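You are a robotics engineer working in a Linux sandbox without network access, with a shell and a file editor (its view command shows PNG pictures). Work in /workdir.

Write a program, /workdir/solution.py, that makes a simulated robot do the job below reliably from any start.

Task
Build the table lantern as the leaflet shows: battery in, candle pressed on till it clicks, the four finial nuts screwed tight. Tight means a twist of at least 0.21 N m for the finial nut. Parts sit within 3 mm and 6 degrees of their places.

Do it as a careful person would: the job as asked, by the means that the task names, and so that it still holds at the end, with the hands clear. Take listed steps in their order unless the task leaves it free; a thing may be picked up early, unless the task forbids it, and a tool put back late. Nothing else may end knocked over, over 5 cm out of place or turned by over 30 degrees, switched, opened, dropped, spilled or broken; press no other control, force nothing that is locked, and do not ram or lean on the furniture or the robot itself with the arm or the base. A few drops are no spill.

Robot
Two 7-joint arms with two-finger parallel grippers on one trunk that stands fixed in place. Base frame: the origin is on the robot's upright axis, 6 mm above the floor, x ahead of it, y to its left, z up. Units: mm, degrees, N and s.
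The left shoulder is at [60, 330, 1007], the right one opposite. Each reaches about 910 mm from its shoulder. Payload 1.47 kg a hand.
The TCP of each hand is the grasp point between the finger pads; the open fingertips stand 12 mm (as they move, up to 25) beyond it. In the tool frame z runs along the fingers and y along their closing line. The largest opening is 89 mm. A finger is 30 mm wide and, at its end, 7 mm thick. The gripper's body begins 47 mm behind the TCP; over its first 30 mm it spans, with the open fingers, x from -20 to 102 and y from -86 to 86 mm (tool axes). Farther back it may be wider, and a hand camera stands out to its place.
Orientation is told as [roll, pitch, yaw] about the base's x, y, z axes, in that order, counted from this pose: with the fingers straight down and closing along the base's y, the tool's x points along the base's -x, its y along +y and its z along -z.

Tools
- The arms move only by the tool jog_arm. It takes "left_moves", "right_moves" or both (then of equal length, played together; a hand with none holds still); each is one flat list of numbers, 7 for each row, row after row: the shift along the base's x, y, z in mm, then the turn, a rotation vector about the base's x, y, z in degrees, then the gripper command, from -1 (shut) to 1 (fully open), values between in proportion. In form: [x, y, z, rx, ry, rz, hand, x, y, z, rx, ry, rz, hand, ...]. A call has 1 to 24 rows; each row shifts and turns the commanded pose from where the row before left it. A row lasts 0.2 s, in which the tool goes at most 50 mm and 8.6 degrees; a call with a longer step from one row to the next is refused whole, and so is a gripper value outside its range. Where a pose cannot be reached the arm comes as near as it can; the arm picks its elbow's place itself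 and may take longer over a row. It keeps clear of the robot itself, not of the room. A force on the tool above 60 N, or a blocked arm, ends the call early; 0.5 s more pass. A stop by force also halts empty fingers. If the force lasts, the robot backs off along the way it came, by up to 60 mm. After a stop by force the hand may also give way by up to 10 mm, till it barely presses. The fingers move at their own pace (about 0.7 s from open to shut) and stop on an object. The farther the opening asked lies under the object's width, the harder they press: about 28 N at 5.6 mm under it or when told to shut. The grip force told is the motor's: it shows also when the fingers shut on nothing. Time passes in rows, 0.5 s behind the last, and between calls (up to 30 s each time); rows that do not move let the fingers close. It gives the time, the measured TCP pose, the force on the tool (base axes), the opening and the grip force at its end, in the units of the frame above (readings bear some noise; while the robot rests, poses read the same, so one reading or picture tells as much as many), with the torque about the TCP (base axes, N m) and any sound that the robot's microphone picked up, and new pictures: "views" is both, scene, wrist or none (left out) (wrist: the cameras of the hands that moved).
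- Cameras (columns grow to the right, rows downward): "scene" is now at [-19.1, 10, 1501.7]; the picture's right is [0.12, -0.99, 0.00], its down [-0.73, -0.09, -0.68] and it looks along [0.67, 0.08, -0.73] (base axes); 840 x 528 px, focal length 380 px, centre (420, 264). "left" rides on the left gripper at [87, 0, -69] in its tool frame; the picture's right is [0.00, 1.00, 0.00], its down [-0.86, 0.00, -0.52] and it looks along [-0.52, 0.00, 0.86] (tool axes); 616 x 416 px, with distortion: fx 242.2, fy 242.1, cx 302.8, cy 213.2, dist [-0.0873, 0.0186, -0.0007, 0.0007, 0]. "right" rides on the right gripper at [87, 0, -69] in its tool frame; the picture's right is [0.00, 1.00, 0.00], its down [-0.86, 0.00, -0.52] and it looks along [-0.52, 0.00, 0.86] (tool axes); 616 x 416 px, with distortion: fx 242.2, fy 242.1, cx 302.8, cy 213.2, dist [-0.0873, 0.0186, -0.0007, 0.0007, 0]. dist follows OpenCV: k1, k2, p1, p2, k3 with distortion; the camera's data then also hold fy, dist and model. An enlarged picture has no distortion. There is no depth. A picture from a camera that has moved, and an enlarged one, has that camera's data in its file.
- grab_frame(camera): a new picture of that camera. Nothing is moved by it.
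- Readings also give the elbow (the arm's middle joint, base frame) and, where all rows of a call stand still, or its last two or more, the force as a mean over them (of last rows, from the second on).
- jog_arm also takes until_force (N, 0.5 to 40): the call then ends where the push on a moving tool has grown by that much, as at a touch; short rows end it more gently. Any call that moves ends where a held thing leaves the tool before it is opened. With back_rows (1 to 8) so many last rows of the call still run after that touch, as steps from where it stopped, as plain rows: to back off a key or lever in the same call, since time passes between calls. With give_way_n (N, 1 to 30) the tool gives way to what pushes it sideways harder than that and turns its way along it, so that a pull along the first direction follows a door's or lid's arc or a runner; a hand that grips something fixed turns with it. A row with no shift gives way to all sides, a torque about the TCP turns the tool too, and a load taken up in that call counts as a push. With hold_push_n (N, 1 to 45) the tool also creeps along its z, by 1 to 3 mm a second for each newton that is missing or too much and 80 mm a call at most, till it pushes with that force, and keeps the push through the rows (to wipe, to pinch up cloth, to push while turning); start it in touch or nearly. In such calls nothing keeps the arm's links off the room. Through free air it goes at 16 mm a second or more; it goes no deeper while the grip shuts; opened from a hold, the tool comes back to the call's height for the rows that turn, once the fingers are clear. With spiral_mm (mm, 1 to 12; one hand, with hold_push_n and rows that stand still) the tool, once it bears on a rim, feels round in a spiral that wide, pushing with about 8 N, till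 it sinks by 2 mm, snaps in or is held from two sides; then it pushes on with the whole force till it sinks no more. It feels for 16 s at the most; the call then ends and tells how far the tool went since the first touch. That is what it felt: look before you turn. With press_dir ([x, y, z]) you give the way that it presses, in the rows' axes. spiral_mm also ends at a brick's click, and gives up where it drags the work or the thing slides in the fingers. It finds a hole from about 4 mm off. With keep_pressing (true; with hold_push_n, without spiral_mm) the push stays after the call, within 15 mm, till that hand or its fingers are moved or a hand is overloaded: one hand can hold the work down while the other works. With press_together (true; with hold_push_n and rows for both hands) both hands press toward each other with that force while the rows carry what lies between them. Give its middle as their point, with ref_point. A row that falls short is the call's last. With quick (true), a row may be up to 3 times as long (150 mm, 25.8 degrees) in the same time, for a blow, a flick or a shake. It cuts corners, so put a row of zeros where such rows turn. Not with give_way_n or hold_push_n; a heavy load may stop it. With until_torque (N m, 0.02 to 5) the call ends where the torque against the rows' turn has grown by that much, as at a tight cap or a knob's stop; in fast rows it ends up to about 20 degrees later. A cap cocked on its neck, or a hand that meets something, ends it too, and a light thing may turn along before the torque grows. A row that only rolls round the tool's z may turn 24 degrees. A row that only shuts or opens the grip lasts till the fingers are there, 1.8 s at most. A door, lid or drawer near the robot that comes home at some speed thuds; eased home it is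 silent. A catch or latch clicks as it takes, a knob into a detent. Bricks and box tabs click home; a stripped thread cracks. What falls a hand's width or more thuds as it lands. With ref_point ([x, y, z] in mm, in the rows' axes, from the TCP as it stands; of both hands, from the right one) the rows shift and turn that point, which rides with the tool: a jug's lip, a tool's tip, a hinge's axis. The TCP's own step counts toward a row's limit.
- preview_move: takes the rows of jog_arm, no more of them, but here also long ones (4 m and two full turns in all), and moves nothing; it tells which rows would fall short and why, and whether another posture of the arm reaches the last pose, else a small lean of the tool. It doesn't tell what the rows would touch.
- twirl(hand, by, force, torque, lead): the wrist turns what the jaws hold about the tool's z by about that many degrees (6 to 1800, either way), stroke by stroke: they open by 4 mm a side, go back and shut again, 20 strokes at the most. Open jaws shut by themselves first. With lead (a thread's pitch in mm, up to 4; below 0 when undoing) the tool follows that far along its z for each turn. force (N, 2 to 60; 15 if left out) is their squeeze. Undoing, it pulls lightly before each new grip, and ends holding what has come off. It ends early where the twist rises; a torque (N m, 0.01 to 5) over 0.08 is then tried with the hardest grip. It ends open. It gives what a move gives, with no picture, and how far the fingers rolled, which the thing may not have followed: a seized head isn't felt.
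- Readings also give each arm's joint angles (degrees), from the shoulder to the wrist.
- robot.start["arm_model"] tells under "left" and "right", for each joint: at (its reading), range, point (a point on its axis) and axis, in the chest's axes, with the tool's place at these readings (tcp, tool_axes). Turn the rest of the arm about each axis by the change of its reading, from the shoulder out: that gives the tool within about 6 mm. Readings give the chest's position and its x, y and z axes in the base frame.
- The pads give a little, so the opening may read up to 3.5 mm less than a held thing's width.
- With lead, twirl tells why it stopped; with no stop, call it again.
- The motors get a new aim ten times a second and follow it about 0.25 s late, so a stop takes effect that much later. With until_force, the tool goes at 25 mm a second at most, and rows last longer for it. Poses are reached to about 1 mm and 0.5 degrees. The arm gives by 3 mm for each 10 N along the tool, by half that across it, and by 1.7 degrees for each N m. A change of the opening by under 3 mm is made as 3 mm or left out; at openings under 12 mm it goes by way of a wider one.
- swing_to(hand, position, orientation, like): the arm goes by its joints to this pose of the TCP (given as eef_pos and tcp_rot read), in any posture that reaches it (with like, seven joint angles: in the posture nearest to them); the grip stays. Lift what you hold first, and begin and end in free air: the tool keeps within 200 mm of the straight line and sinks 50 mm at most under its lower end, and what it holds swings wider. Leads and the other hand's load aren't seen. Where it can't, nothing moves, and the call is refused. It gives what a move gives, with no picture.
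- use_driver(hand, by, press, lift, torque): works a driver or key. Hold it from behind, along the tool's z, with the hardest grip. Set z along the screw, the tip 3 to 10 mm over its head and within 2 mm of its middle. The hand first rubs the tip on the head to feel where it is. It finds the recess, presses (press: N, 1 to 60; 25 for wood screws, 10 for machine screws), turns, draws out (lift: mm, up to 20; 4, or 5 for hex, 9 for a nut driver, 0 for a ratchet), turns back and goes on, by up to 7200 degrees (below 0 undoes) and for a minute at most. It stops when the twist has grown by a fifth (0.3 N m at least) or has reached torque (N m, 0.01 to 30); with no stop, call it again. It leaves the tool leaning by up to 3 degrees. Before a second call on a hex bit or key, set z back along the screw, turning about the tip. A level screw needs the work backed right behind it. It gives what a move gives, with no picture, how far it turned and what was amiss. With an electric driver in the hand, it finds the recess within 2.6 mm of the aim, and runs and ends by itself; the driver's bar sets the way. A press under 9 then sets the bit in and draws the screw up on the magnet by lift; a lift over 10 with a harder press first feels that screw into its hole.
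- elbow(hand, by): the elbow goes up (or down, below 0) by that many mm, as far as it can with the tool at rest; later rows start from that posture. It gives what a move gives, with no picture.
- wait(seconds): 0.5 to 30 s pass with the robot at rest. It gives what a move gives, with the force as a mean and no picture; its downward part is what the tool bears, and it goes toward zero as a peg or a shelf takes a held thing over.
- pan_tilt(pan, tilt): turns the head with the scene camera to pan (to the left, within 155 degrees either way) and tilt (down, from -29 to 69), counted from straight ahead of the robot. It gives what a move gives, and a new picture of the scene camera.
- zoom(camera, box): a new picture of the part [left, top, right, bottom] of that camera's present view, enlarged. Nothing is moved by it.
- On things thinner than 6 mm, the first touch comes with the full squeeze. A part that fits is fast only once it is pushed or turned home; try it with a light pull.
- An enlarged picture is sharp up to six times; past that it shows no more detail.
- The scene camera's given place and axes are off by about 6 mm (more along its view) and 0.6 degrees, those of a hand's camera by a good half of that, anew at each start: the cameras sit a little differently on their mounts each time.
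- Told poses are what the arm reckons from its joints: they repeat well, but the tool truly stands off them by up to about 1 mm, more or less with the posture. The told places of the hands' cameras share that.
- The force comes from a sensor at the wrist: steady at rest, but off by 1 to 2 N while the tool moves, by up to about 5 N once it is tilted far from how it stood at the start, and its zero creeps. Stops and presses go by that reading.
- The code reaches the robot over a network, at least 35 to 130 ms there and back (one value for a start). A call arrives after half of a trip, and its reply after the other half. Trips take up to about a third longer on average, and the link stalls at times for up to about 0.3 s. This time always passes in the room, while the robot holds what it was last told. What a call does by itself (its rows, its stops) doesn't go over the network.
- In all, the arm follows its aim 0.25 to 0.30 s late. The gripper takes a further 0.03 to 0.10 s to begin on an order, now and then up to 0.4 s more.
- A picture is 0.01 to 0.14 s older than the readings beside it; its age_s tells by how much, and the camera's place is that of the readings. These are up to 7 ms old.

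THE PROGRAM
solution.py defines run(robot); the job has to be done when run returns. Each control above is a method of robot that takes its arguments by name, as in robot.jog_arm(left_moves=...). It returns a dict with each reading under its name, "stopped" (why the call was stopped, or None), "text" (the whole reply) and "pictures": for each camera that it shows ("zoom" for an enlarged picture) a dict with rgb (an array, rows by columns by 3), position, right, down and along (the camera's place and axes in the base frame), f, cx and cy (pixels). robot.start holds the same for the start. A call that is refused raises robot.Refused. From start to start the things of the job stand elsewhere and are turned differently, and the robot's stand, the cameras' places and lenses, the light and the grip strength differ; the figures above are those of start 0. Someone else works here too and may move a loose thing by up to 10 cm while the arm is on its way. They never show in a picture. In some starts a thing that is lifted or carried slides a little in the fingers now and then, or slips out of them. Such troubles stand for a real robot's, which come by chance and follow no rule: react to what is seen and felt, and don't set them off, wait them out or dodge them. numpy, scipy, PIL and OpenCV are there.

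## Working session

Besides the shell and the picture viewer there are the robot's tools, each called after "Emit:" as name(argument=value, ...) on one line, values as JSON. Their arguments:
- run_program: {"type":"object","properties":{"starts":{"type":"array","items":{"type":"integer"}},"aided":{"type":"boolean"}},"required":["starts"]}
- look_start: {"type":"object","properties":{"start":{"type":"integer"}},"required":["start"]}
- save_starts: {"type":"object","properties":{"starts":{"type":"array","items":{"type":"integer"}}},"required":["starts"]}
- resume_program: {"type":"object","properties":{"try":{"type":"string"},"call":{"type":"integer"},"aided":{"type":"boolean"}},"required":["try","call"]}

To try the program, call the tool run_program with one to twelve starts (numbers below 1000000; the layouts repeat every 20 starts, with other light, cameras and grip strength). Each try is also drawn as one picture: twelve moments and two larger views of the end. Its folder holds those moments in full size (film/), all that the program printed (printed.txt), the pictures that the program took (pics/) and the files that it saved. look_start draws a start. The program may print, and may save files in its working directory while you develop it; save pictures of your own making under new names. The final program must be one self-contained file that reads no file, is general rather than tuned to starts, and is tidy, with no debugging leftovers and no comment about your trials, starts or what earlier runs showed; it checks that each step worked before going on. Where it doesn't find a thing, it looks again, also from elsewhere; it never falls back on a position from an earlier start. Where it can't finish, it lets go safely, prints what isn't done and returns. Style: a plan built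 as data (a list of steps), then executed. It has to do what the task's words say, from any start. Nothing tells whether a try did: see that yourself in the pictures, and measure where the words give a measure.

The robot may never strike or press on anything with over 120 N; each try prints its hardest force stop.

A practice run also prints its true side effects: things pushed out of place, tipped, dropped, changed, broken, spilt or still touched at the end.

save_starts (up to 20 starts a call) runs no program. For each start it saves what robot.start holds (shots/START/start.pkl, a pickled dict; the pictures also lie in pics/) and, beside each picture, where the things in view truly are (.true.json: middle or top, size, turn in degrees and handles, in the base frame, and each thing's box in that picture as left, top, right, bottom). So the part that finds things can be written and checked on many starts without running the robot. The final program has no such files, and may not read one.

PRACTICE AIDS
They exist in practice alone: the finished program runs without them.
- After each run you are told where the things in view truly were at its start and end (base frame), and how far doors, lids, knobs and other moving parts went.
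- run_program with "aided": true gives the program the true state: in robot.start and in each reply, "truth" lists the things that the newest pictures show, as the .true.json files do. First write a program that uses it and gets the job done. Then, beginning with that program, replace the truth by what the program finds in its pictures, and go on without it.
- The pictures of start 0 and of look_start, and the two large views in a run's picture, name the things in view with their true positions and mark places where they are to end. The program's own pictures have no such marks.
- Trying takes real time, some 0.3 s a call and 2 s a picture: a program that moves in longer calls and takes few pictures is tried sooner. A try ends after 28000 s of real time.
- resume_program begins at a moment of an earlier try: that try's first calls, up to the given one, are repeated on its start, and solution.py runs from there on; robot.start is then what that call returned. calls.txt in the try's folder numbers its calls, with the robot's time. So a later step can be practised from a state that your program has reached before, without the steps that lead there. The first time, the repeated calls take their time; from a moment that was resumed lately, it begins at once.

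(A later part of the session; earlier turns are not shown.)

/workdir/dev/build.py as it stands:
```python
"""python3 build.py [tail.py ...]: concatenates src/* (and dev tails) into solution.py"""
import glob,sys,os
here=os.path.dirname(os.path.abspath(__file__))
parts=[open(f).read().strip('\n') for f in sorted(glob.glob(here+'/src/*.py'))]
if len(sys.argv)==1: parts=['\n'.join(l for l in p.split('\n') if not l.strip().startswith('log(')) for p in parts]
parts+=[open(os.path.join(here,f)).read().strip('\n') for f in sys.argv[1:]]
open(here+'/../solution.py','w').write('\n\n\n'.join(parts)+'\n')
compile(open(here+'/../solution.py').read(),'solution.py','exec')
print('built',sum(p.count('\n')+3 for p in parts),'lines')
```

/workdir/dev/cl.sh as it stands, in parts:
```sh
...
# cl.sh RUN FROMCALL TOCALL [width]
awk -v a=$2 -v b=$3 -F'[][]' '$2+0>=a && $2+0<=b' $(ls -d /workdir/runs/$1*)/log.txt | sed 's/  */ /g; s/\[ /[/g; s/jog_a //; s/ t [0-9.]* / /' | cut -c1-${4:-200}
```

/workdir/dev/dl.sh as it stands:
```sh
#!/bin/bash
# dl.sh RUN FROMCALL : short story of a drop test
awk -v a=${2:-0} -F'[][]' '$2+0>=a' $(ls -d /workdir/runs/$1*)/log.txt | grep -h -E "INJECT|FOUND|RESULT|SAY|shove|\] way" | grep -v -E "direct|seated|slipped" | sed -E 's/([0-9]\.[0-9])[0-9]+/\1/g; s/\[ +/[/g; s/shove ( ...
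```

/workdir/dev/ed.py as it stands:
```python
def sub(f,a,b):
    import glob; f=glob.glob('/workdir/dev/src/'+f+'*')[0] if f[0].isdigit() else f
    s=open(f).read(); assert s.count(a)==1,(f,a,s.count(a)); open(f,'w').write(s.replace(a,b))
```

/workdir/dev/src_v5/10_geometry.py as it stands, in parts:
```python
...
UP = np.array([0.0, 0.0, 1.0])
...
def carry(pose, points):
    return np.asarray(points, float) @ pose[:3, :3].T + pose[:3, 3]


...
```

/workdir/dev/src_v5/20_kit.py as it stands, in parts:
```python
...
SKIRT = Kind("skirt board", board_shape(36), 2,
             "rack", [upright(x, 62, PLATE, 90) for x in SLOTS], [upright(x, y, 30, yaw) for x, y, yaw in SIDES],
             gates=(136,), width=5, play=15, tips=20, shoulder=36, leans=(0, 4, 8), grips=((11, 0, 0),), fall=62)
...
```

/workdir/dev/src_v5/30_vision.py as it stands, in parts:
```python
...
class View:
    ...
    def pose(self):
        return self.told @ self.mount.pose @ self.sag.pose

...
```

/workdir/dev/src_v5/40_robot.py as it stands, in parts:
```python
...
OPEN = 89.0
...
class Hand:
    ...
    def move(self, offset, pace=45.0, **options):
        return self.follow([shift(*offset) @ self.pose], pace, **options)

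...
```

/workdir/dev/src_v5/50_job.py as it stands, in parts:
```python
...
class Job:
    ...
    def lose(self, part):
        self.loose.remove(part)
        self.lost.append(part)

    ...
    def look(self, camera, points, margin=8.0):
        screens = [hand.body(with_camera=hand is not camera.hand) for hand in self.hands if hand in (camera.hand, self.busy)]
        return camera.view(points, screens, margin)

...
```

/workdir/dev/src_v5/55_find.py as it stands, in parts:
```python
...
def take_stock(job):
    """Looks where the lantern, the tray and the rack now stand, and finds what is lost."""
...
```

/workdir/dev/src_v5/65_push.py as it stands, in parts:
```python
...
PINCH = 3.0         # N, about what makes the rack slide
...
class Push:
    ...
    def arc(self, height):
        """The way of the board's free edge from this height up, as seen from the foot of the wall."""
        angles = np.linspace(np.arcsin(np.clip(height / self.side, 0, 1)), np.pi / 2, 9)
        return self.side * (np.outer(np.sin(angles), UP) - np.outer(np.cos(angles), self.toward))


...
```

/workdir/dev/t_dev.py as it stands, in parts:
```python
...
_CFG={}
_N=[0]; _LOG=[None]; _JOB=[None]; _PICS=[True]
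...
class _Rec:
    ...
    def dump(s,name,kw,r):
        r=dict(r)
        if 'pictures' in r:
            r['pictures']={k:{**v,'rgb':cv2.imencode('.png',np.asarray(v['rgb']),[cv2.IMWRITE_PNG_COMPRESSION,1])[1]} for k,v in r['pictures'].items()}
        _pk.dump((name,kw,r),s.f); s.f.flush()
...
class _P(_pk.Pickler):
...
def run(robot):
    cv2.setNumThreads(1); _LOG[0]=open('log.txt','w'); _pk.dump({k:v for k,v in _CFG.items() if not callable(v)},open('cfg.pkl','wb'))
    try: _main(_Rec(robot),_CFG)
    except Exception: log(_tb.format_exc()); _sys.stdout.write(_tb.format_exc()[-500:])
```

View /tmp/m.png

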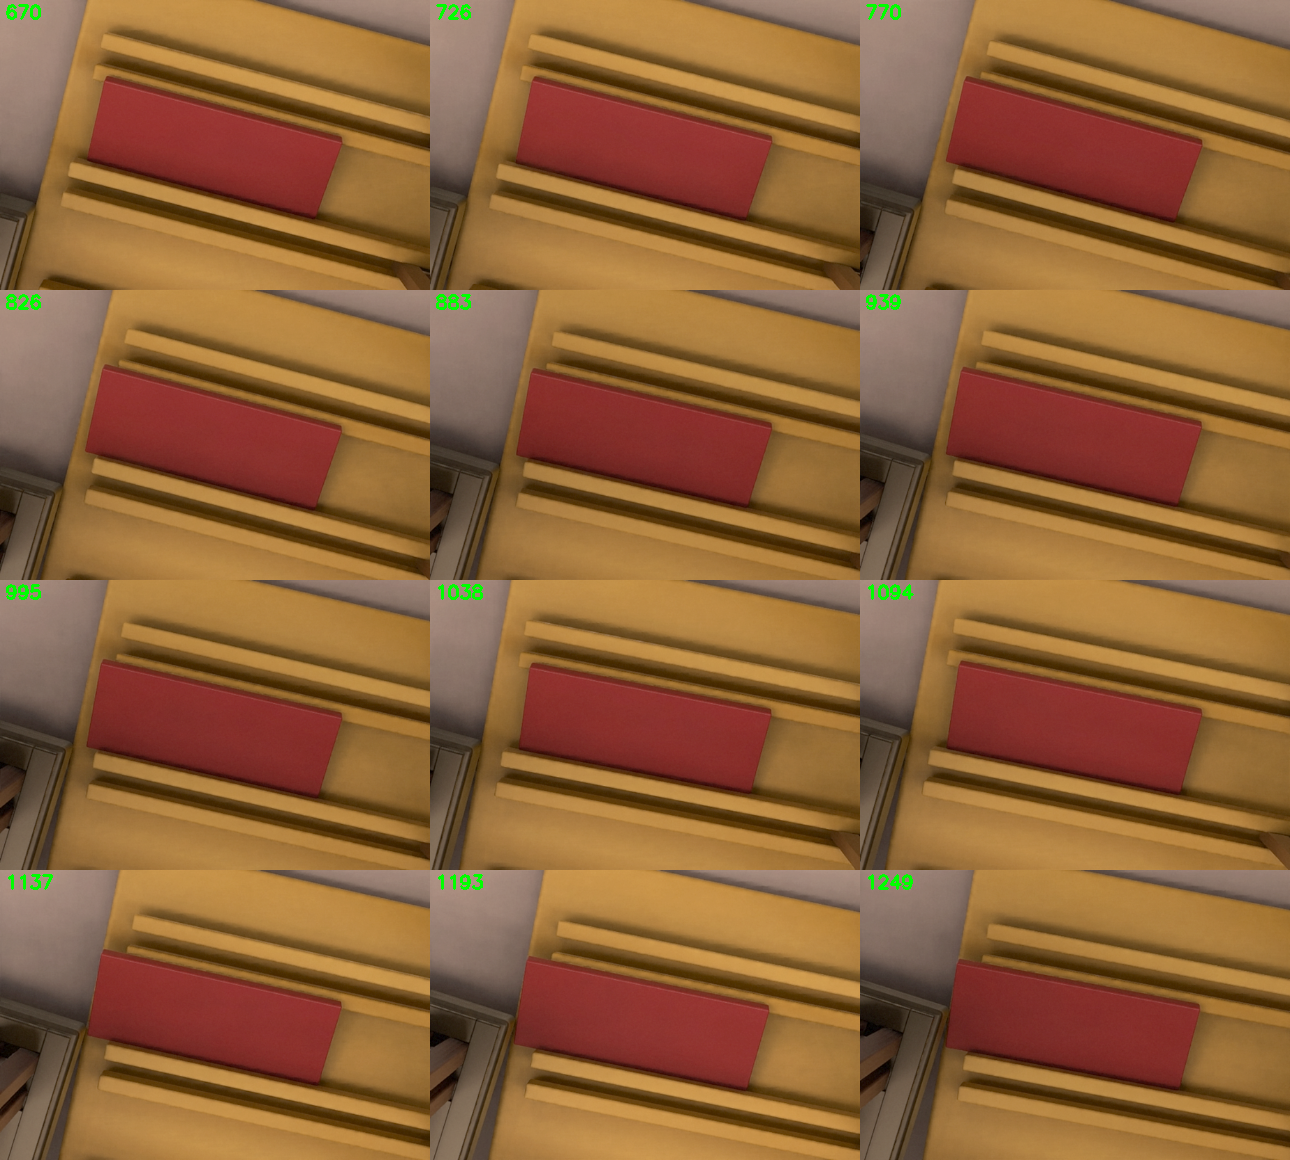

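```bash
cd /workdir/dev; sed -n 1,64p src/20_kit.py | grep -v '^$'; sed -n 82,133p src/20_kit.py | grep -v '^$'; sed -n 181,207p src/20_kit.py | grep -v '^$'; cat res2.sh; cat o_lib.py | head -20
```

```text
# ---------------------------------------------------------------- the kit
ROD = 52.0          # the rods stand this far from the base's middle lines
PLATE = 10.0        # thickness of the tray and of the rack
def base_shape():
    shape = Shape(4).block(149, 149, 4, 25.7).rectangle(146.6, 146.6, 30).solid((-73.3, -73.3, 0), (73.3, 73.3, 30))
    shape.include(Shape(2).lathe([(18.5, 30, 0.5), (18.5, 36.5, 1)]).ring(15.5, 36.5))
    for i, j in CORNERS:
        shape.rectangle(23.1, 23.1, 30, i * ROD, j * ROD, 0.5)
        shape.lathe([(3, 30, 0), (3, 187, 0), (2, 188, 0.5)], i * ROD, j * ROD)
    return shape
def post_shape():
    shape = Shape(3).rectangle(7.2, 7.2, 140).solid((-4.3, -4.3, 0), (4.3, 4.3, 140))
    for i, j in CORNERS:
        shape.block(7.6, 7.6, 0, 140, i * 7.15, j * 7.15, foot=1)
    shape.edges[np.abs(shape.edges[:, 5]) > 0.5, 6] = 0.25
    return shape
def board_shape(height):
    shape = Shape(3).block(91, 5, 0, height, foot=1)
    shape.edges[np.abs(shape.edges[:, 4]) > 0.5, 6] = 3
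    return shape
def panel_shape():
    shape = board_shape(99)
    for y in (-2.5, 2.5):
        shape.loop([(37.5 * i, y, 49.5 + 43.5 * j) for i, j in CORNERS], 0.6)
    return shape
def frame_shape():
    shape = Shape(3).rectangle(136, 136, 0, weight=0.5).rectangle(136, 136, 10).ring(34.5, 10)
    quarter = Shape(3).line((68, 68, 0), (68, 68, 10)).ring(3.8, 10, ROD, ROD)
    for x, y in ((34.5, -68), (31, 15), (24.4, 24.4), (15, 31)):
        quarter.solid((x, y, 0), (68, 68, 10))
    for yaw in range(0, 360, 90):
        shape.include(quarter, turn(z=yaw))
    return shape
def tray_shape():
    shape = Shape(5).block(279, 298, 0, PLATE, 5.5, -0.5)
    fittings = Shape(5).block(140, 9, PLATE, PLATE + 8, -57.6, 35).block(140, 9, PLATE, PLATE + 8, -57.6, 118)
    fittings.edges[:, 6] = 0
    for x, y in PINS:
        fittings.lathe([(2.5, PLATE, 0), (2.5, PLATE + 32, 0)], x, y)
    return shape.include(fittings)
def rack_shape():
    shape = Shape(5).block(218, 249, 0, PLATE)
    for x, side in itertools.product(SLOTS, (-1, 1)):
        shape.include(Shape(12).block(6, 226, PLATE, PLATE + 10, x + 6.25 * side, foot=0))
    return shape
@dataclass(eq=False)
class Kind:
    @property
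    def height(self):
        return self.shape.corners[-1, 2]
    @cached_property
    def turns(self):
        return [turn(z=angle) for angle in range(0, 360, 360 // (self.fold or 12))]
    @cached_property
    def symmetries(self):
        """The turns that leave it as it was; all but the round parts are the same upside down."""
        return self.turns + [self.inverted @ spin for spin in self.turns if self.fold]
    @cached_property
    def faces(self):
        """Where the pads may bear: a turn of the part, a frame with its y along the closing line, spots between the pads
        and the least bite. Short parts can also be held by their ends."""
        if not (self.topples or self.store == "rack"):
            return []
        half = self.shape.corners[-1, 0] * (self.fold > 0)
        xs, zs = np.linspace(-half, half, 1 + int(half / 1.5)), np.linspace(0, self.shoulder, 31)
        sides = np.array([(x, 0, z) for x in xs for z in zs])
        ends = np.array([(x, y, self.height / 2) for x in (xs if self.fold else (-2.5, 2.5)) for y in (-2.5, 2.5)])
        faces = [(spin, np.eye(4), sides, 6 if self.store == "rack" else 3) for spin in self.symmetries]
        if self.height < 60 and self.fold:
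            faces += [(spin, shift(z=self.height / 2) @ turn(x=90), ends, 1.5) for spin in self.symmetries]
        elif self.height < 60:
            faces += [(np.eye(4), shift(z=self.height / 2) @ turn(x=angle), ends, 4) for angle in (90, -90)]
        return faces
    def width_along(self, axis):
        return self.width if abs(axis[2]) < 0.5 else self.height
    @property
    def tumbled(self):
        """How far its pose may be off after a fall."""
        swing = np.degrees(5 / norm(np.ptp(self.shape.corners, axis=0) / 2))
        return 5, 5, 5, swing, swing, 10 * (self.fold > 0)
    @property
    def inverted(self):
        return turn_at(self.height / 2, x=180)
    def lying(self, yaw):
        """Its pose on its side, with its top toward yaw."""
        return turn(z=yaw) @ shift(-self.height / 2, 0, self.width / 2) @ turn(y=90) @ turn(z=90)
SLOTS = (-75, -25, 25, 75)
PINS = [(x, y) for x in (-104.1, -39.1) for y in (-95, -30)]
RODS = [(ROD, -ROD), (ROD, ROD), (-ROD, -ROD), (-ROD, ROD)]
class Part(Body):
    balked = ()     # directions in which it would not be pushed from where it is
    def __init__(self, kind, pose):
        super().__init__(kind.shape, pose)
        self.kind = kind
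    @property
    def stands(self):
        return tilt_of(self.pose) < (15 if self.kind.store == "rack" and abs(self.pose[2, 0]) < 0.06 else 4.5)
    @property
    def freedom(self):
        """How far its pose may be off while it rests; boards lean a little in their slots."""
        if not self.stands:
            return np.multiply(self.kind.tumbled, 0.3)
        return 4, 4, 0.5, 3 * (self.kind.store == "rack"), 0, 5 * (self.kind.fold > 0)
    @property
    def swing(self):
        return 5 * (self.kind.fold > 0 or not self.stands)
    @property
    def straightened(self):
        return upright(*self.place, yaw_of(self.pose)) if self.stands else self.pose
#!/bin/bash
# res2.sh RUN STATE [extra python]: resumes a drop test after its hunt
d=$(ls -d /workdir/runs/$1*); s=$(printf '%s/state_%02d.pkl' $d $2); l=$(grep "STEP $2 " $d/log.txt | head -1); f=${l##* }
printf '_CFG.update(state="%s",first=%d,until=%d,stray=1,once=1,pre=lambda job:(job.lose(job.loose[-1]),take_stock(job)))\n%s\n' "$s" $f $((f+1)) "$3" > /workdir/dev/c.py
cd /workdir/dev; python3 build.py t_dev.py c_loop.py c.py; echo $(basename $d) $l
import replay; from replay import *
def state(name,step):
    u=replay._U(open(rundir(name)+'/state_%02d.pkl'%step,'rb')); u.link=None; return u.load()
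def ortho(view,pose,xr,yr,s,tick=20):
    xs,ys=np.meshgrid(np.arange(*xr,1/s),np.arange(yr[1],yr[0],-1/s))
    px=view.pixels(carry(pose,np.stack([xs,ys,0*xs],-1))).astype(np.float32)
    im=cv2.remap((255*(view.rgb/255)**0.7).astype(np.uint8),px,None,cv2.INTER_CUBIC)
    for x in range(xr[0],xr[1],tick): cv2.putText(im,str(x),(int((x-xr[0])*s),22),0,0.35,(0,255,0)); cv2.line(im,(int((x-xr[0])*s),0),(int((x-xr[0])*s),10),(0,255,0))
    for y in range(yr[0],yr[1],tick): cv2.putText(im,str(y),(12,int((yr[1]-y)*s)),0,0.35,(0,255,0)); cv2.line(im,(0,int((yr[1]-y)*s)),(10,int((yr[1]-y)*s)),(0,255,0))
    return im
```

```bash
cd /workdir/dev; cat > c_spy.py <<'E'
def _spy(tag,hand=None):
    job=_JOB[0]; hand=hand or job.busy; p=carry(hand.pose,[(0,0,22)]); ims=[]
    for cam,m in ((hand.camera,35),)+tuple((c,45) for c in job.watchers if c.hand not in (None,hand)):
        ims.append(cv2.resize((255*(job.look(cam,p,m).rgb/255.)**.6).astype(np.uint8),(430,290)))
    cv2.imwrite('spy_%04d_%s.jpg'%(_N[0],tag),np.concatenate(ims,0)[...,::-1])
_rear=rear_up
def rear_up(hand,toward,arc):
    jog=hand.jog; n=[0]
    def j(*a,**k):
        r=jog(*a,**k); n[0]+=1
        if n[0] in (1,4,6,8,12): _spy('r%d'%n[0])
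        return r
    _spy('r0'); hand.jog=j
    try: _rear(hand,toward,arc)
    finally: del hand.jog
    if _CFG.get('stop'): raise RuntimeError('stop')
E
cat > c.py <<'E'
def _pre(job):
    job.busy=None; job.lose([p for p in job.loose if p.kind is SKIRT][0])
    for h in job.hands: h.asked=OPEN
    take_stock(job)
    with open('state_31.pkl','wb') as f: _P(f).dump((_N[0],job))
_CFG.update(state='/workdir/runs/059_start36/state_12.pkl',until=13,pre=_pre,stop=1)
E
python3 build.py t_dev.py c_spy.py c.py; sed -n 638,644p ../runs/058_start36/calls.txt
```

```text
built 2532 lines
638 893.5 s jog_arm
639 896.5 s jog_arm
640 901.7 s jog_arm
641 902.9 s swing_to
642 904.0 s jog_arm
643 905.1 s wait
644 905.1 s zoom
```

Emit:
resume_program(try="058_start36", call=642)

```text
start 36: the program ran to its end; ended at 987 s after 64 calls; force stops 0; side effects: none; picture: runs/060_start36/film.png
truly, at the start (base frame, mm): lantern base middle [818.0, 124.0, 835.0], turned -70.0 degrees; lantern battery middle [748.0, 396.0, 761.0], turned -82.0 degrees; grooved post middle [601.0, 330.0, 821.0], turned -82.0 degrees; skirt board middle [614.0, -118.0, 769.0], turned -88.0 degrees; lattice panel middle [618.0, -242.0, 800.0], turned -88.0 degrees; grooved post middle [610.0, 265.0, 821.0], turned -82.0 degrees; skirt board middle [664.0, -116.0, 769.0], turned -88.0 degrees; lattice panel middle [668.0, -240.0, 800.0], turned -88.0 degrees; grooved post middle [536.0, 320.0, 821.0], turned -82.0 degrees; skirt board middle [714.0, -115.0, 769.0], turned -88.0 degrees; lattice panel middle [718.0, -239.0, 800.0], turned -88.0 degrees; grooved post middle [546.0, 256.0, 821.0], turned -82.0 degrees; skirt board middle [764.0, -113.0, 769.0], turned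 -88.0 degrees; lattice panel middle [768.0, -237.0, 800.0], turned -88.0 degrees; top frame middle [566.0, 434.0, 764.0], turned -82.0 degrees; lantern roof middle [711.0, 479.0, 773.0], turned -82.0 degrees
truly, at the end (base frame, mm): lantern base middle [617.0, 14.0, 835.0], turned -88.0 degrees; lantern battery middle [616.0, 14.0, 782.0], turned -88.0 degrees; grooved post middle [563.0, 64.0, 837.0], turned -89.0 degrees; skirt board middle [669.0, 16.0, 789.0], turned -88.0 degrees; lattice panel middle [614.0, -250.0, 800.0], turned -86.0 degrees; grooved post middle [566.0, -39.0, 837.0], turned -88.0 degrees; skirt board middle [615.0, 66.0, 789.0], turned -178.0 degrees; lattice panel middle [664.0, -246.0, 800.0], turned -86.0 degrees; grooved post middle [667.0, 68.0, 837.0], turned -89.0 degrees; skirt board middle [618.0, -38.0, 789.0], turned -178.0 degrees; lattice panel middle [714.0, -243.0, 800.0], turned -86.0 degrees; grooved post middle [670.0, -36.0, 837.0], turned -91.0 degrees; skirt board middle [731.0, -117.0, 760.0], turned -86.0 degrees; lattice panel middle [764.0, -240.0, 800.0], turned -86.0 degrees; top frame middle [566.0, 434.0, 764.0], turned -82.0 degrees; lantern roof middle [711.0, 479.0, 773.0], turned -82.0 degrees
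~~^^^^^^^^^^^^
  File "solution.py", line 2095, in make_room
    return shove(job, part, push)
  File "solution.py", line 1916, in shove
    rear_up(hand, push.toward, push.arc(max(push.height + lift - 1.5, push.stance.sole) - floor))
    ~~~~~~~^^^^^^^^^^^^^^^^^^^^^^^^^^^^^^^^^^^^^^^^^^^^^^^^^^^^^^^^^^^^^^^^^^^^^^^^^^^^^^^^^^^^^^
  File "solution.py", line 2522, in rear_up
    if _CFG.get('stop'): raise RuntimeError('stop')
                         ^^^^^^^^^^^^^^^^^^^^^^^^^^
RuntimeError: stop
```

```bash
cd /workdir/dev; grep -A28 "push to" ../runs/060_start36/log.txt | sed 's/  */ /g; s/\[ /[/g; s/jog_a //; s/ t [0-9.]* / /' | cut -c1-130 | head -26; cat > spy.py <<'E'
import glob,sys,cv2,numpy as np
fs=sorted(glob.glob(glob.glob('/workdir/runs/'+sys.argv[1]+'*')[0]+'/spy_*.jpg')); fs=fs[int(sys.argv[2]):int(sys.argv[3])] if len(sys.argv)>2 else fs[:6]
ims=[cv2.putText(cv2.imread(f),f.split('spy_')[1][:-4],(5,18),0,.6,(0,255,0),2) for f in fs]
while len(ims)%3: ims.append(0*ims[0])
cv2.imwrite('/tmp/m.png',np.concatenate([np.concatenate(ims[i:i+3],1) for i in range(0,len(ims),3)],0))
E
python3 spy.py 060
```

```text
[685] push to [-1.12 -0.07 0. ] 51.123397588432454 1 36.0
[685] shove right 44 [772.31 -114.11 788.48 -177.88 -5.81 -23.42] 183.74068079213075 1.1233975884324536 36.0 21.590754022004603
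[686] . r 1 [0. 0. 5.] [754.0, -125.9, 1041.1] [0.1, 25.1, -163.2] F [0.3, -0.3, 0.6] w 88.7 stops so far: 1
[687] . r 1 [0. 0. 0.] [754.0, -125.5, 1041.2] [0.1, 25.1, -163.2] F [0.0, 0.0, 0.4] w 44.4 stops so far: 1
[688] . r 8 [18.3 11.4 -217.6] [772.4, -113.5, 823.7] [0.1, 15.1, -176.2] F [0.1, 0.1, 0.5] w 44.4 stops so far: 1
[689] . r 8 [-0.1 -0.6 -30.2] {'until_force': 5} [772.1, -114.7, 793.1] [0.1, 15.0, -176.2] F [0.0, 0.2, 0.6] w 44.4 stops so far:
[690] . r 9 [0.2 0.6 -8.6] {'until_force': 3} [771.8, -114.8, 789.0] [0.1, 15.0, -176.2] F [0.2, 0.0, 0.7] w 44.4 stops so far: 1 
[691] . r 1 [0.5 0.7 1.5] [772.7, -113.8, 790.3] [-0.4, 15.0, -176.3] F [0.1, 0.4, 0.2] w 44.4 stops so far: 1
[692] . r 6 [-10.1 -0.7 0. ] {'until_force': 5} [762.1, -114.9, 790.5] [-0.4, 15.0, -176.3] F [-0.1, 0.1, 0.3] w 44.4 stops so far
[695] . r 5 [-2. -0.1 -2.7] [760.9, -114.2, 788.4] [-0.4, 15.2, -176.2] F [2.9, 0.8, -0.1] w 44.4 stops so far: 1
[698] . r 2 [-0.2 -0. -0.1] [760.9, -114.2, 788.4] [-0.4, 15.2, -176.2] F [3.1, 0.8, 0.1] w 44.4 stops so far: 1
[699] . r 2 [-0.1 -0. -0. ] [760.9, -114.2, 788.4] [-0.5, 15.2, -176.2] F [2.8, 0.7, 0.1] w 44.4 stops so far: 1
[700] . r 2 [-0.2 -0. -0.1] [760.9, -114.2, 788.4] [-0.5, 15.2, -176.2] F [3.0, 0.7, 0.1] w 44.4 stops so far: 1
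[703] . r 2 [-2.3 -0.2 5.1] [757.1, -114.8, 793.2] [-0.4, 15.0, -176.3] F [0.1, 0.1, 0.4] w 44.4 stops so far: 1
[704] . r 2 [-4. -0.3 4.2] [753.3, -114.6, 797.1] [-0.4, 15.0, -176.3] F [-0.1, 0.3, 0.3] w 44.4 stops so far: 1
[707] . r 2 [-4.7 -0.3 3.4] [748.7, -115.6, 800.7] [-0.4, 15.0, -176.3] F [0.1, 0.3, 0.3] w 44.4 stops so far: 1
[708] . r 2 [-5.1 -0.3 2.7] [743.4, -115.3, 803.1] [-0.4, 15.0, -176.4] F [0.0, 0.2, 0.4] w 44.4 stops so far: 1
[711] . r 2 [-5.4 -0.4 1.9] [738.3, -116.5, 805.5] [-0.4, 15.0, -176.3] F [0.1, 0.3, 0.5] w 44.4 stops so far: 1
[712] . r 2 [-5.6 -0.4 1.1] [732.8, -116.2, 806.3] [-0.4, 15.0, -176.3] F [0.0, 0.3, 0.3] w 44.4 stops so far: 1
[713] . r 2 [-5.8 -0.4 0.2] [727.1, -117.4, 806.7] [-0.4, 15.0, -176.3] F [0.0, 0.4, 0.1] w 44.4 stops so far: 1
[714] . r 2 [-5.7 -0.4 -0.8] [720.9, -117.7, 806.0] [-0.4, 15.0, -176.3] F [0.0, 0.1, 0.4] w 44.4 stops so far: 1
[717] . r 3 [5.4 1.2 0. ] [726.9, -115.6, 806.8] [-0.4, 15.0, -176.3] F [0.0, 0.2, 0.4] w 44.4 stops so far: 1
[718] . r 12 [0. 0. 12.] [726.5, -116.1, 818.1] [-0.4, 15.0, -176.3] F [0.0, -0.1, 0.3] w 44.4 stops so far: 1
[718] Traceback (most recent call last):
 File "solution.py", line 2503, in run
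 try: _main(_Rec(robot),_CFG)
```

View /tmp/m.png

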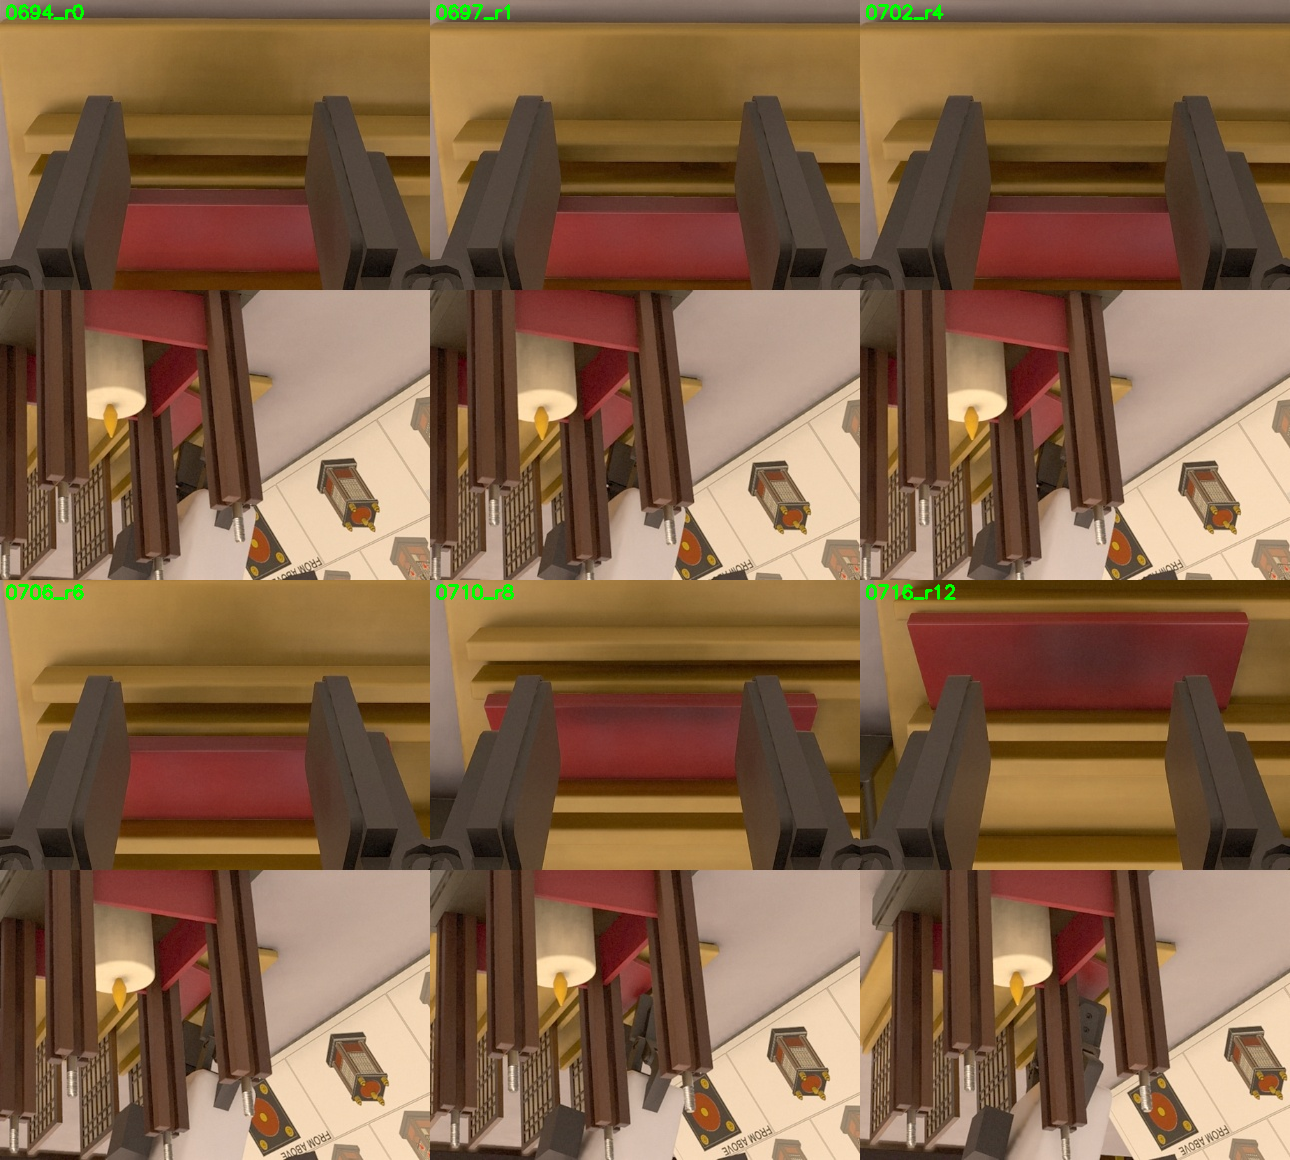

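```bash
cd /workdir/dev; python3 - <<'E'
from ed import sub
sub('65','''        """The way of the board's free edge from this height up, as seen from the foot of the wall."""
        angles = np.linspace(np.arcsin(np.clip(height / self.side, 0, 1)), np.pi / 2, 9)
''','''        """The way of the board's free edge from this height up, as seen from the foot of the wall. It begins with small steps."""
        first = np.arcsin(np.clip(height / self.side, 0, 0.9))
        angles = np.r_[first + np.array([0, 1.2, 2.4]) / self.side, np.linspace(first + 4 / self.side, np.pi / 2, 9)]
''')
sub('65','''    def pinch(here, there):
        strut = here / norm(here)
        excess = min((hand.force - hand.tare) @ strut - PINCH, PINCH)
        hand.jog([np.r_[there - here + 0.4 * excess * strut, 0, 0, 0] / 2] * 2)

    hand.jog([np.r_[ahead * toward + up * UP, 0, 0, 0] for ahead, up in ((-2, 0), (0, -3.2), (0, 0), (2.5, 0), (1.5, 0.5))])
    for _ in range(3):
        pinch(arc[0], arc[0])
    end = hand.pose[:3, 3] + 1.02 * (arc[-1] - arc[0])
    for here, there in zip(arc, arc[1:]):
        pinch(here, there)
''','''    def excess(here):
        return min((hand.force - hand.tare) @ here / norm(here) - PINCH, PINCH)

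    def pinch(here, there):
        hand.jog([np.r_[there - here + 0.4 * excess(here) * here / norm(here), 0, 0, 0] / 2] * 2)

    hand.jog([np.r_[ahead * toward + up * UP, 0, 0, 0] for ahead, up in ((-2, 0), (0, -3.2), (0, 0), (2.5, 0), (1.5, 0.5))])
    for here, there in zip(arc, arc[1:4]):
        for _ in range(3):
            if excess(here) < -1.2:
                pinch(here, here)
        pinch(here, there)
    end = hand.pose[:3, 3] + 1.02 * (arc[-1] - arc[3])
    for here, there in zip(arc[3:], arc[4:]):
        pinch(here, there)
''')
E
sed -i 's/in (1,4,6,8,12)/in (5,8,10,12,15)/' c_spy.py; sed -i 's/format_exc()\[-500:\]/format_exc()[-200:]/' t_dev.py
cat > c.py <<'E'
def _pre(job):
    job.busy=None
    for h in job.hands: h.asked=OPEN
_CFG.update(state='/workdir/runs/060_start36/state_31.pkl',first=12,until=13,pre=_pre,stop=1)
E
python3 build.py t_dev.py c_spy.py c.py
```

```text
built 2535 lines
```

Emit:
resume_program(try="058_start36", call=642)

```text
start 36: the program ran to its end; ended at 941 s after 36 calls; force stops 0; side effects: none; picture: runs/061_start36/film.png
truly, at the start (base frame, mm): lantern base middle [818.0, 124.0, 835.0], turned -70.0 degrees; lantern battery middle [748.0, 396.0, 761.0], turned -82.0 degrees; grooved post middle [601.0, 330.0, 821.0], turned -82.0 degrees; skirt board middle [614.0, -118.0, 769.0], turned -88.0 degrees; lattice panel middle [618.0, -242.0, 800.0], turned -88.0 degrees; grooved post middle [610.0, 265.0, 821.0], turned -82.0 degrees; skirt board middle [664.0, -116.0, 769.0], turned -88.0 degrees; lattice panel middle [668.0, -240.0, 800.0], turned -88.0 degrees; grooved post middle [536.0, 320.0, 821.0], turned -82.0 degrees; skirt board middle [714.0, -115.0, 769.0],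 turned -88.0 degrees; lattice panel middle [718.0, -239.0, 800.0], turned -88.0 degrees; grooved post middle [546.0, 256.0, 821.0], turned -82.0 degrees; skirt board middle [764.0, -113.0, 769.0], turned -88.0 degrees; lattice panel middle [768.0, -237.0, 800.0], turned -88.0 degrees; top frame middle [566.0, 434.0, 764.0], turned -82.0 degrees; lantern roof middle [711.0, 479.0, 773.0], turned -82.0 degrees
truly, at the end (base frame, mm): lantern base middle [617.0, 14.0, 835.0], turned -88.0 degrees; grooved post middle [563.0, 64.0, 837.0], turned -89.0 degrees; skirt board middle [669.0, 16.0, 789.0], turned -88.0 degrees; lattice panel middle [612.0, -250.0, 800.0], turned -86.0 degrees; grooved post middle [566.0, -39.0, 837.0], turned -88.0 degrees; skirt board middle [615.0, 66.0, 789.0], turned -178.0 degrees; lattice panel middle [662.0, -247.0, 800.0], turned -86.0 degrees; grooved post middle [667.0, 68.0, 837.0], turned -89.0 degrees; skirt board middle [618.0, -38.0, 789.0], turned -178.0 degrees; lattice panel middle [712.0, -243.0, 800.0], turned -86.0 degrees; grooved post middle [670.0, -36.0, 837.0], turned -91.0 degrees; skirt board middle [721.0, -117.0, 761.0], turned -86.0 degrees; lattice panel middle [762.0, -240.0, 800.0], turned -86.0 degrees; top frame middle [566.0, 434.0, 764.0], turned -82.0 degrees; lantern roof middle [711.0, 479.0, 773.0], turned -82.0 degrees; electric candle middle [617.0, 14.0, 810.0], turned -89.0 degrees
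^^^^^^^^^^^^^^^^^^^^^^^^^^^^^^^^
  File "solution.py", line 2527, in rear_up
    if _CFG.get('stop'): raise RuntimeError('stop')
                         ^^^^^^^^^^^^^^^^^^^^^^^^^^
RuntimeError: stop
```

```bash
cd /workdir/dev; grep -A30 "push to" ../runs/061_start36/log.txt | sed 's/  */ /g; s/\[ /[/g; s/jog_a //; s/ t [0-9.]* / /; s/ w 44.*//' | cut -c1-130 | sed -n '6,26p'
```

```text
[689] . r 8 [-0.5 1. -29.6] {'until_force': 5} [772.0, -114.6, 792.8] [-0.2, 14.8, -176.4] F [-0.1, 0.0, 0.4]
[690] . r 9 [0.3 0.5 -8.3] {'until_force': 3} [772.1, -114.0, 789.5] [0.3, 15.2, -176.3] F [-0.3, -0.3, 0.9]
[691] . r 1 [0.2 -0.1 1.5] [772.7, -113.8, 790.3] [-0.1, 14.9, -175.9] F [-0.1, 0.4, 0.4]
[692] . r 6 [-10.1 -0.7 0. ] {'until_force': 5} [762.9, -115.3, 790.4] [0.0, 15.0, -176.0] F [0.2, 0.1, 0.3]
[695] . r 5 [-2. -0.1 -2.7] [761.6, -114.3, 788.3] [0.0, 15.2, -176.1] F [2.6, 0.9, 0.2]
[696] . r 2 [-0.6 -0. 1.1] [760.6, -114.7, 788.5] [0.0, 15.2, -176.0] F [2.6, 1.0, 0.1]
[697] . r 2 [-0.7 -0. 1. ] [759.1, -114.9, 789.3] [0.0, 15.0, -175.9] F [-0.1, 0.0, 0.5]
[698] . r 2 [-1.1 -0.1 -0.5] [758.2, -114.8, 790.0] [0.0, 15.0, -176.0] F [-0.1, 0.0, 0.3]
[699] . r 2 [-1.1 -0.1 -0.5] [757.3, -114.9, 789.2] [0.0, 15.0, -175.9] F [0.7, 0.1, 0.5]
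[702] . r 2 [-0.8 -0.1 -0.4] [757.1, -114.8, 789.8] [0.0, 15.2, -175.9] F [3.2, 0.3, 1.1]
[703] . r 2 [-0.6 -0. 1.5] [756.6, -114.9, 790.6] [0.0, 15.1, -175.9] F [2.8, 0.4, 1.0]
[704] . r 2 [-2.6 -0.2 4.3] [754.0, -115.0, 795.3] [0.0, 15.1, -175.9] F [3.0, 0.5, 1.7]
[707] . r 2 [-3. -0.2 4. ] [750.4, -114.8, 799.7] [0.0, 15.1, -175.8] F [2.3, 1.0, 1.7]
[708] . r 2 [-3.7 -0.2 3.4] [746.3, -115.6, 802.3] [0.1, 15.0, -175.9] F [2.2, 0.5, 2.7]
[711] . r 2 [-4. -0.3 3. ] [742.8, -115.5, 804.8] [0.0, 15.0, -176.0] F [0.0, 0.3, 0.4]
[712] . r 2 [-5. -0.3 1.3] [736.9, -116.0, 806.1] [0.0, 15.0, -176.0] F [0.1, 0.1, 0.4]
[715] . r 2 [-5.2 -0.3 0.6] [732.2, -116.5, 806.7] [0.0, 15.0, -176.0] F [0.1, 0.0, 0.4]
[716] . r 2 [-5.2 -0.3 -0.1] [727.1, -117.0, 806.7] [0.0, 15.0, -176.0] F [0.1, -0.2, 0.3]
[717] . r 2 [-5.2 -0.3 -0.9] [721.5, -117.9, 805.7] [0.0, 15.0, -176.0] F [0.2, -0.1, 0.4]
[720] . r 3 [2.2 0.9 0. ] [724.0, -116.2, 806.9] [0.0, 15.0, -176.0] F [0.1, 0.1, 0.2]
[721] . r 12 [0. 0. 12.] [723.6, -116.5, 819.1] [0.0, 15.0, -176.0] F [0.0, 0.0, 0.1]
```

```bash
cd /workdir/dev; sed -i 's/cv2.putText(cv2.imread(f),/cv2.putText(cv2.imread(f)[:290].copy(),/' spy.py; python3 spy.py 061
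```

```text
(no output)
```

View /tmp/m.png

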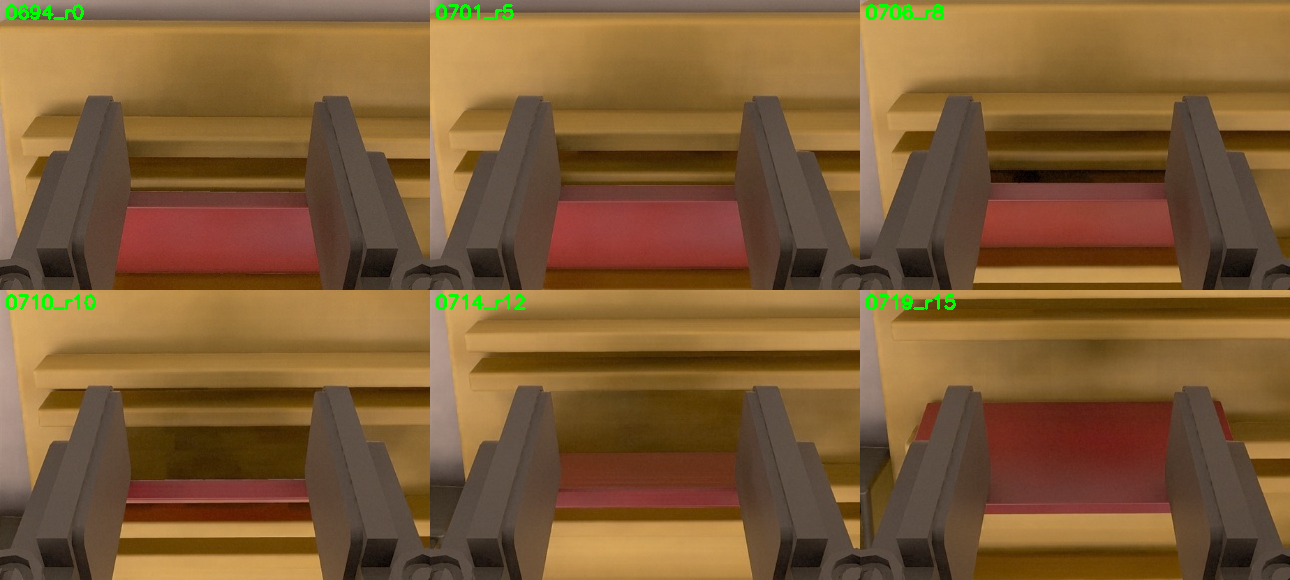

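```bash
cd /workdir/dev; python3 - <<'E'
from ed import sub
sub('65','''    def pinch(here, there):
        hand.jog([np.r_[there - here + 0.4 * excess(here) * here / norm(here), 0, 0, 0] / 2] * 2)
''','''    def pinch(here, there, farthest=np.inf):
        step = there - here + 0.4 * excess(here) * here / norm(here)
        hand.jog([np.r_[step - max(step @ toward - farthest, 0) * toward, 0, 0, 0] / 2] * 2)
''')
sub('65','''    end = hand.pose[:3, 3] + 1.02 * (arc[-1] - arc[3])
    for here, there in zip(arc[3:], arc[4:]):
        pinch(here, there)
    hand.jog([np.r_[(end - hand.pose[:3, 3]) * (1, 1, 0), 0, 0, 0] / 3] * 3)
''','''    end = (hand.pose[:3, 3] - 1.06 * arc[3]) @ toward - 4
    for here, there in zip(arc[3:], arc[4:]):
        pinch(here, there, end - hand.pose[:3, 3] @ toward)
    hand.move((end - hand.pose[:3, 3] @ toward) * toward, 1)
''')
E
sed -i 's/,stop=1//' c.py; python3 build.py t_dev.py c.py
```

```text
built 2518 lines
```

Emit:
resume_program(try="058_start36", call=642)

```text
start 36: the program ran to its end; ended at 1040 s after 90 calls; force stops 0; side effects: none; picture: runs/062_start36/film.png
truly, at the start (base frame, mm): lantern base middle [818.0, 124.0, 835.0], turned -70.0 degrees; lantern battery middle [748.0, 396.0, 761.0], turned -82.0 degrees; grooved post middle [601.0, 330.0, 821.0], turned -82.0 degrees; skirt board middle [614.0, -118.0, 769.0], turned -88.0 degrees; lattice panel middle [618.0, -242.0, 800.0], turned -88.0 degrees; grooved post middle [610.0, 265.0, 821.0], turned -82.0 degrees; skirt board middle [664.0, -116.0, 769.0], turned -88.0 degrees; lattice panel middle [668.0, -240.0, 800.0], turned -88.0 degrees; grooved post middle [536.0, 320.0, 821.0], turned -82.0 degrees; skirt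 board middle [714.0, -115.0, 769.0], turned -88.0 degrees; lattice panel middle [718.0, -239.0, 800.0], turned -88.0 degrees; grooved post middle [546.0, 256.0, 821.0], turned -82.0 degrees; skirt board middle [764.0, -113.0, 769.0], turned -88.0 degrees; lattice panel middle [768.0, -237.0, 800.0], turned -88.0 degrees; top frame middle [566.0, 434.0, 764.0], turned -82.0 degrees; lantern roof middle [711.0, 479.0, 773.0], turned -82.0 degrees
truly, at the end (base frame, mm): lantern base middle [617.0, 14.0, 835.0], turned -88.0 degrees; grooved post middle [563.0, 65.0, 837.0], turned -89.0 degrees; skirt board middle [669.0, 16.0, 789.0], turned -88.0 degrees; lattice panel middle [613.0, -250.0, 800.0], turned -86.0 degrees; grooved post middle [566.0, -39.0, 837.0], turned -88.0 degrees; skirt board middle [615.0, 66.0, 789.0], turned -178.0 degrees; lattice panel middle [663.0, -247.0, 800.0], turned -86.0 degrees; grooved post middle [667.0, 68.0, 837.0], turned -89.0 degrees; skirt board middle [618.0, -38.0, 789.0], turned -178.0 degrees; lattice panel middle [712.0, -244.0, 800.0], turned -86.0 degrees; grooved post middle [670.0, -36.0, 837.0], turned -91.0 degrees; skirt board middle [564.0, 12.0, 789.0], turned -89.0 degrees; lattice panel middle [762.0, -240.0, 800.0], turned -86.0 degrees; top frame middle [566.0, 434.0, 764.0], turned -82.0 degrees; lantern roof middle [711.0, 479.0, 773.0], turned -82.0 degrees; electric candle middle [617.0, 14.0, 810.0], turned -89.0 degrees
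The lantern is built.
```

```bash
cd /workdir/dev; ./dl.sh 062_start36
```

```text
[685] shove r44 183.7 1.1 36.0 21.5
[775] SAY The lantern is built.
```

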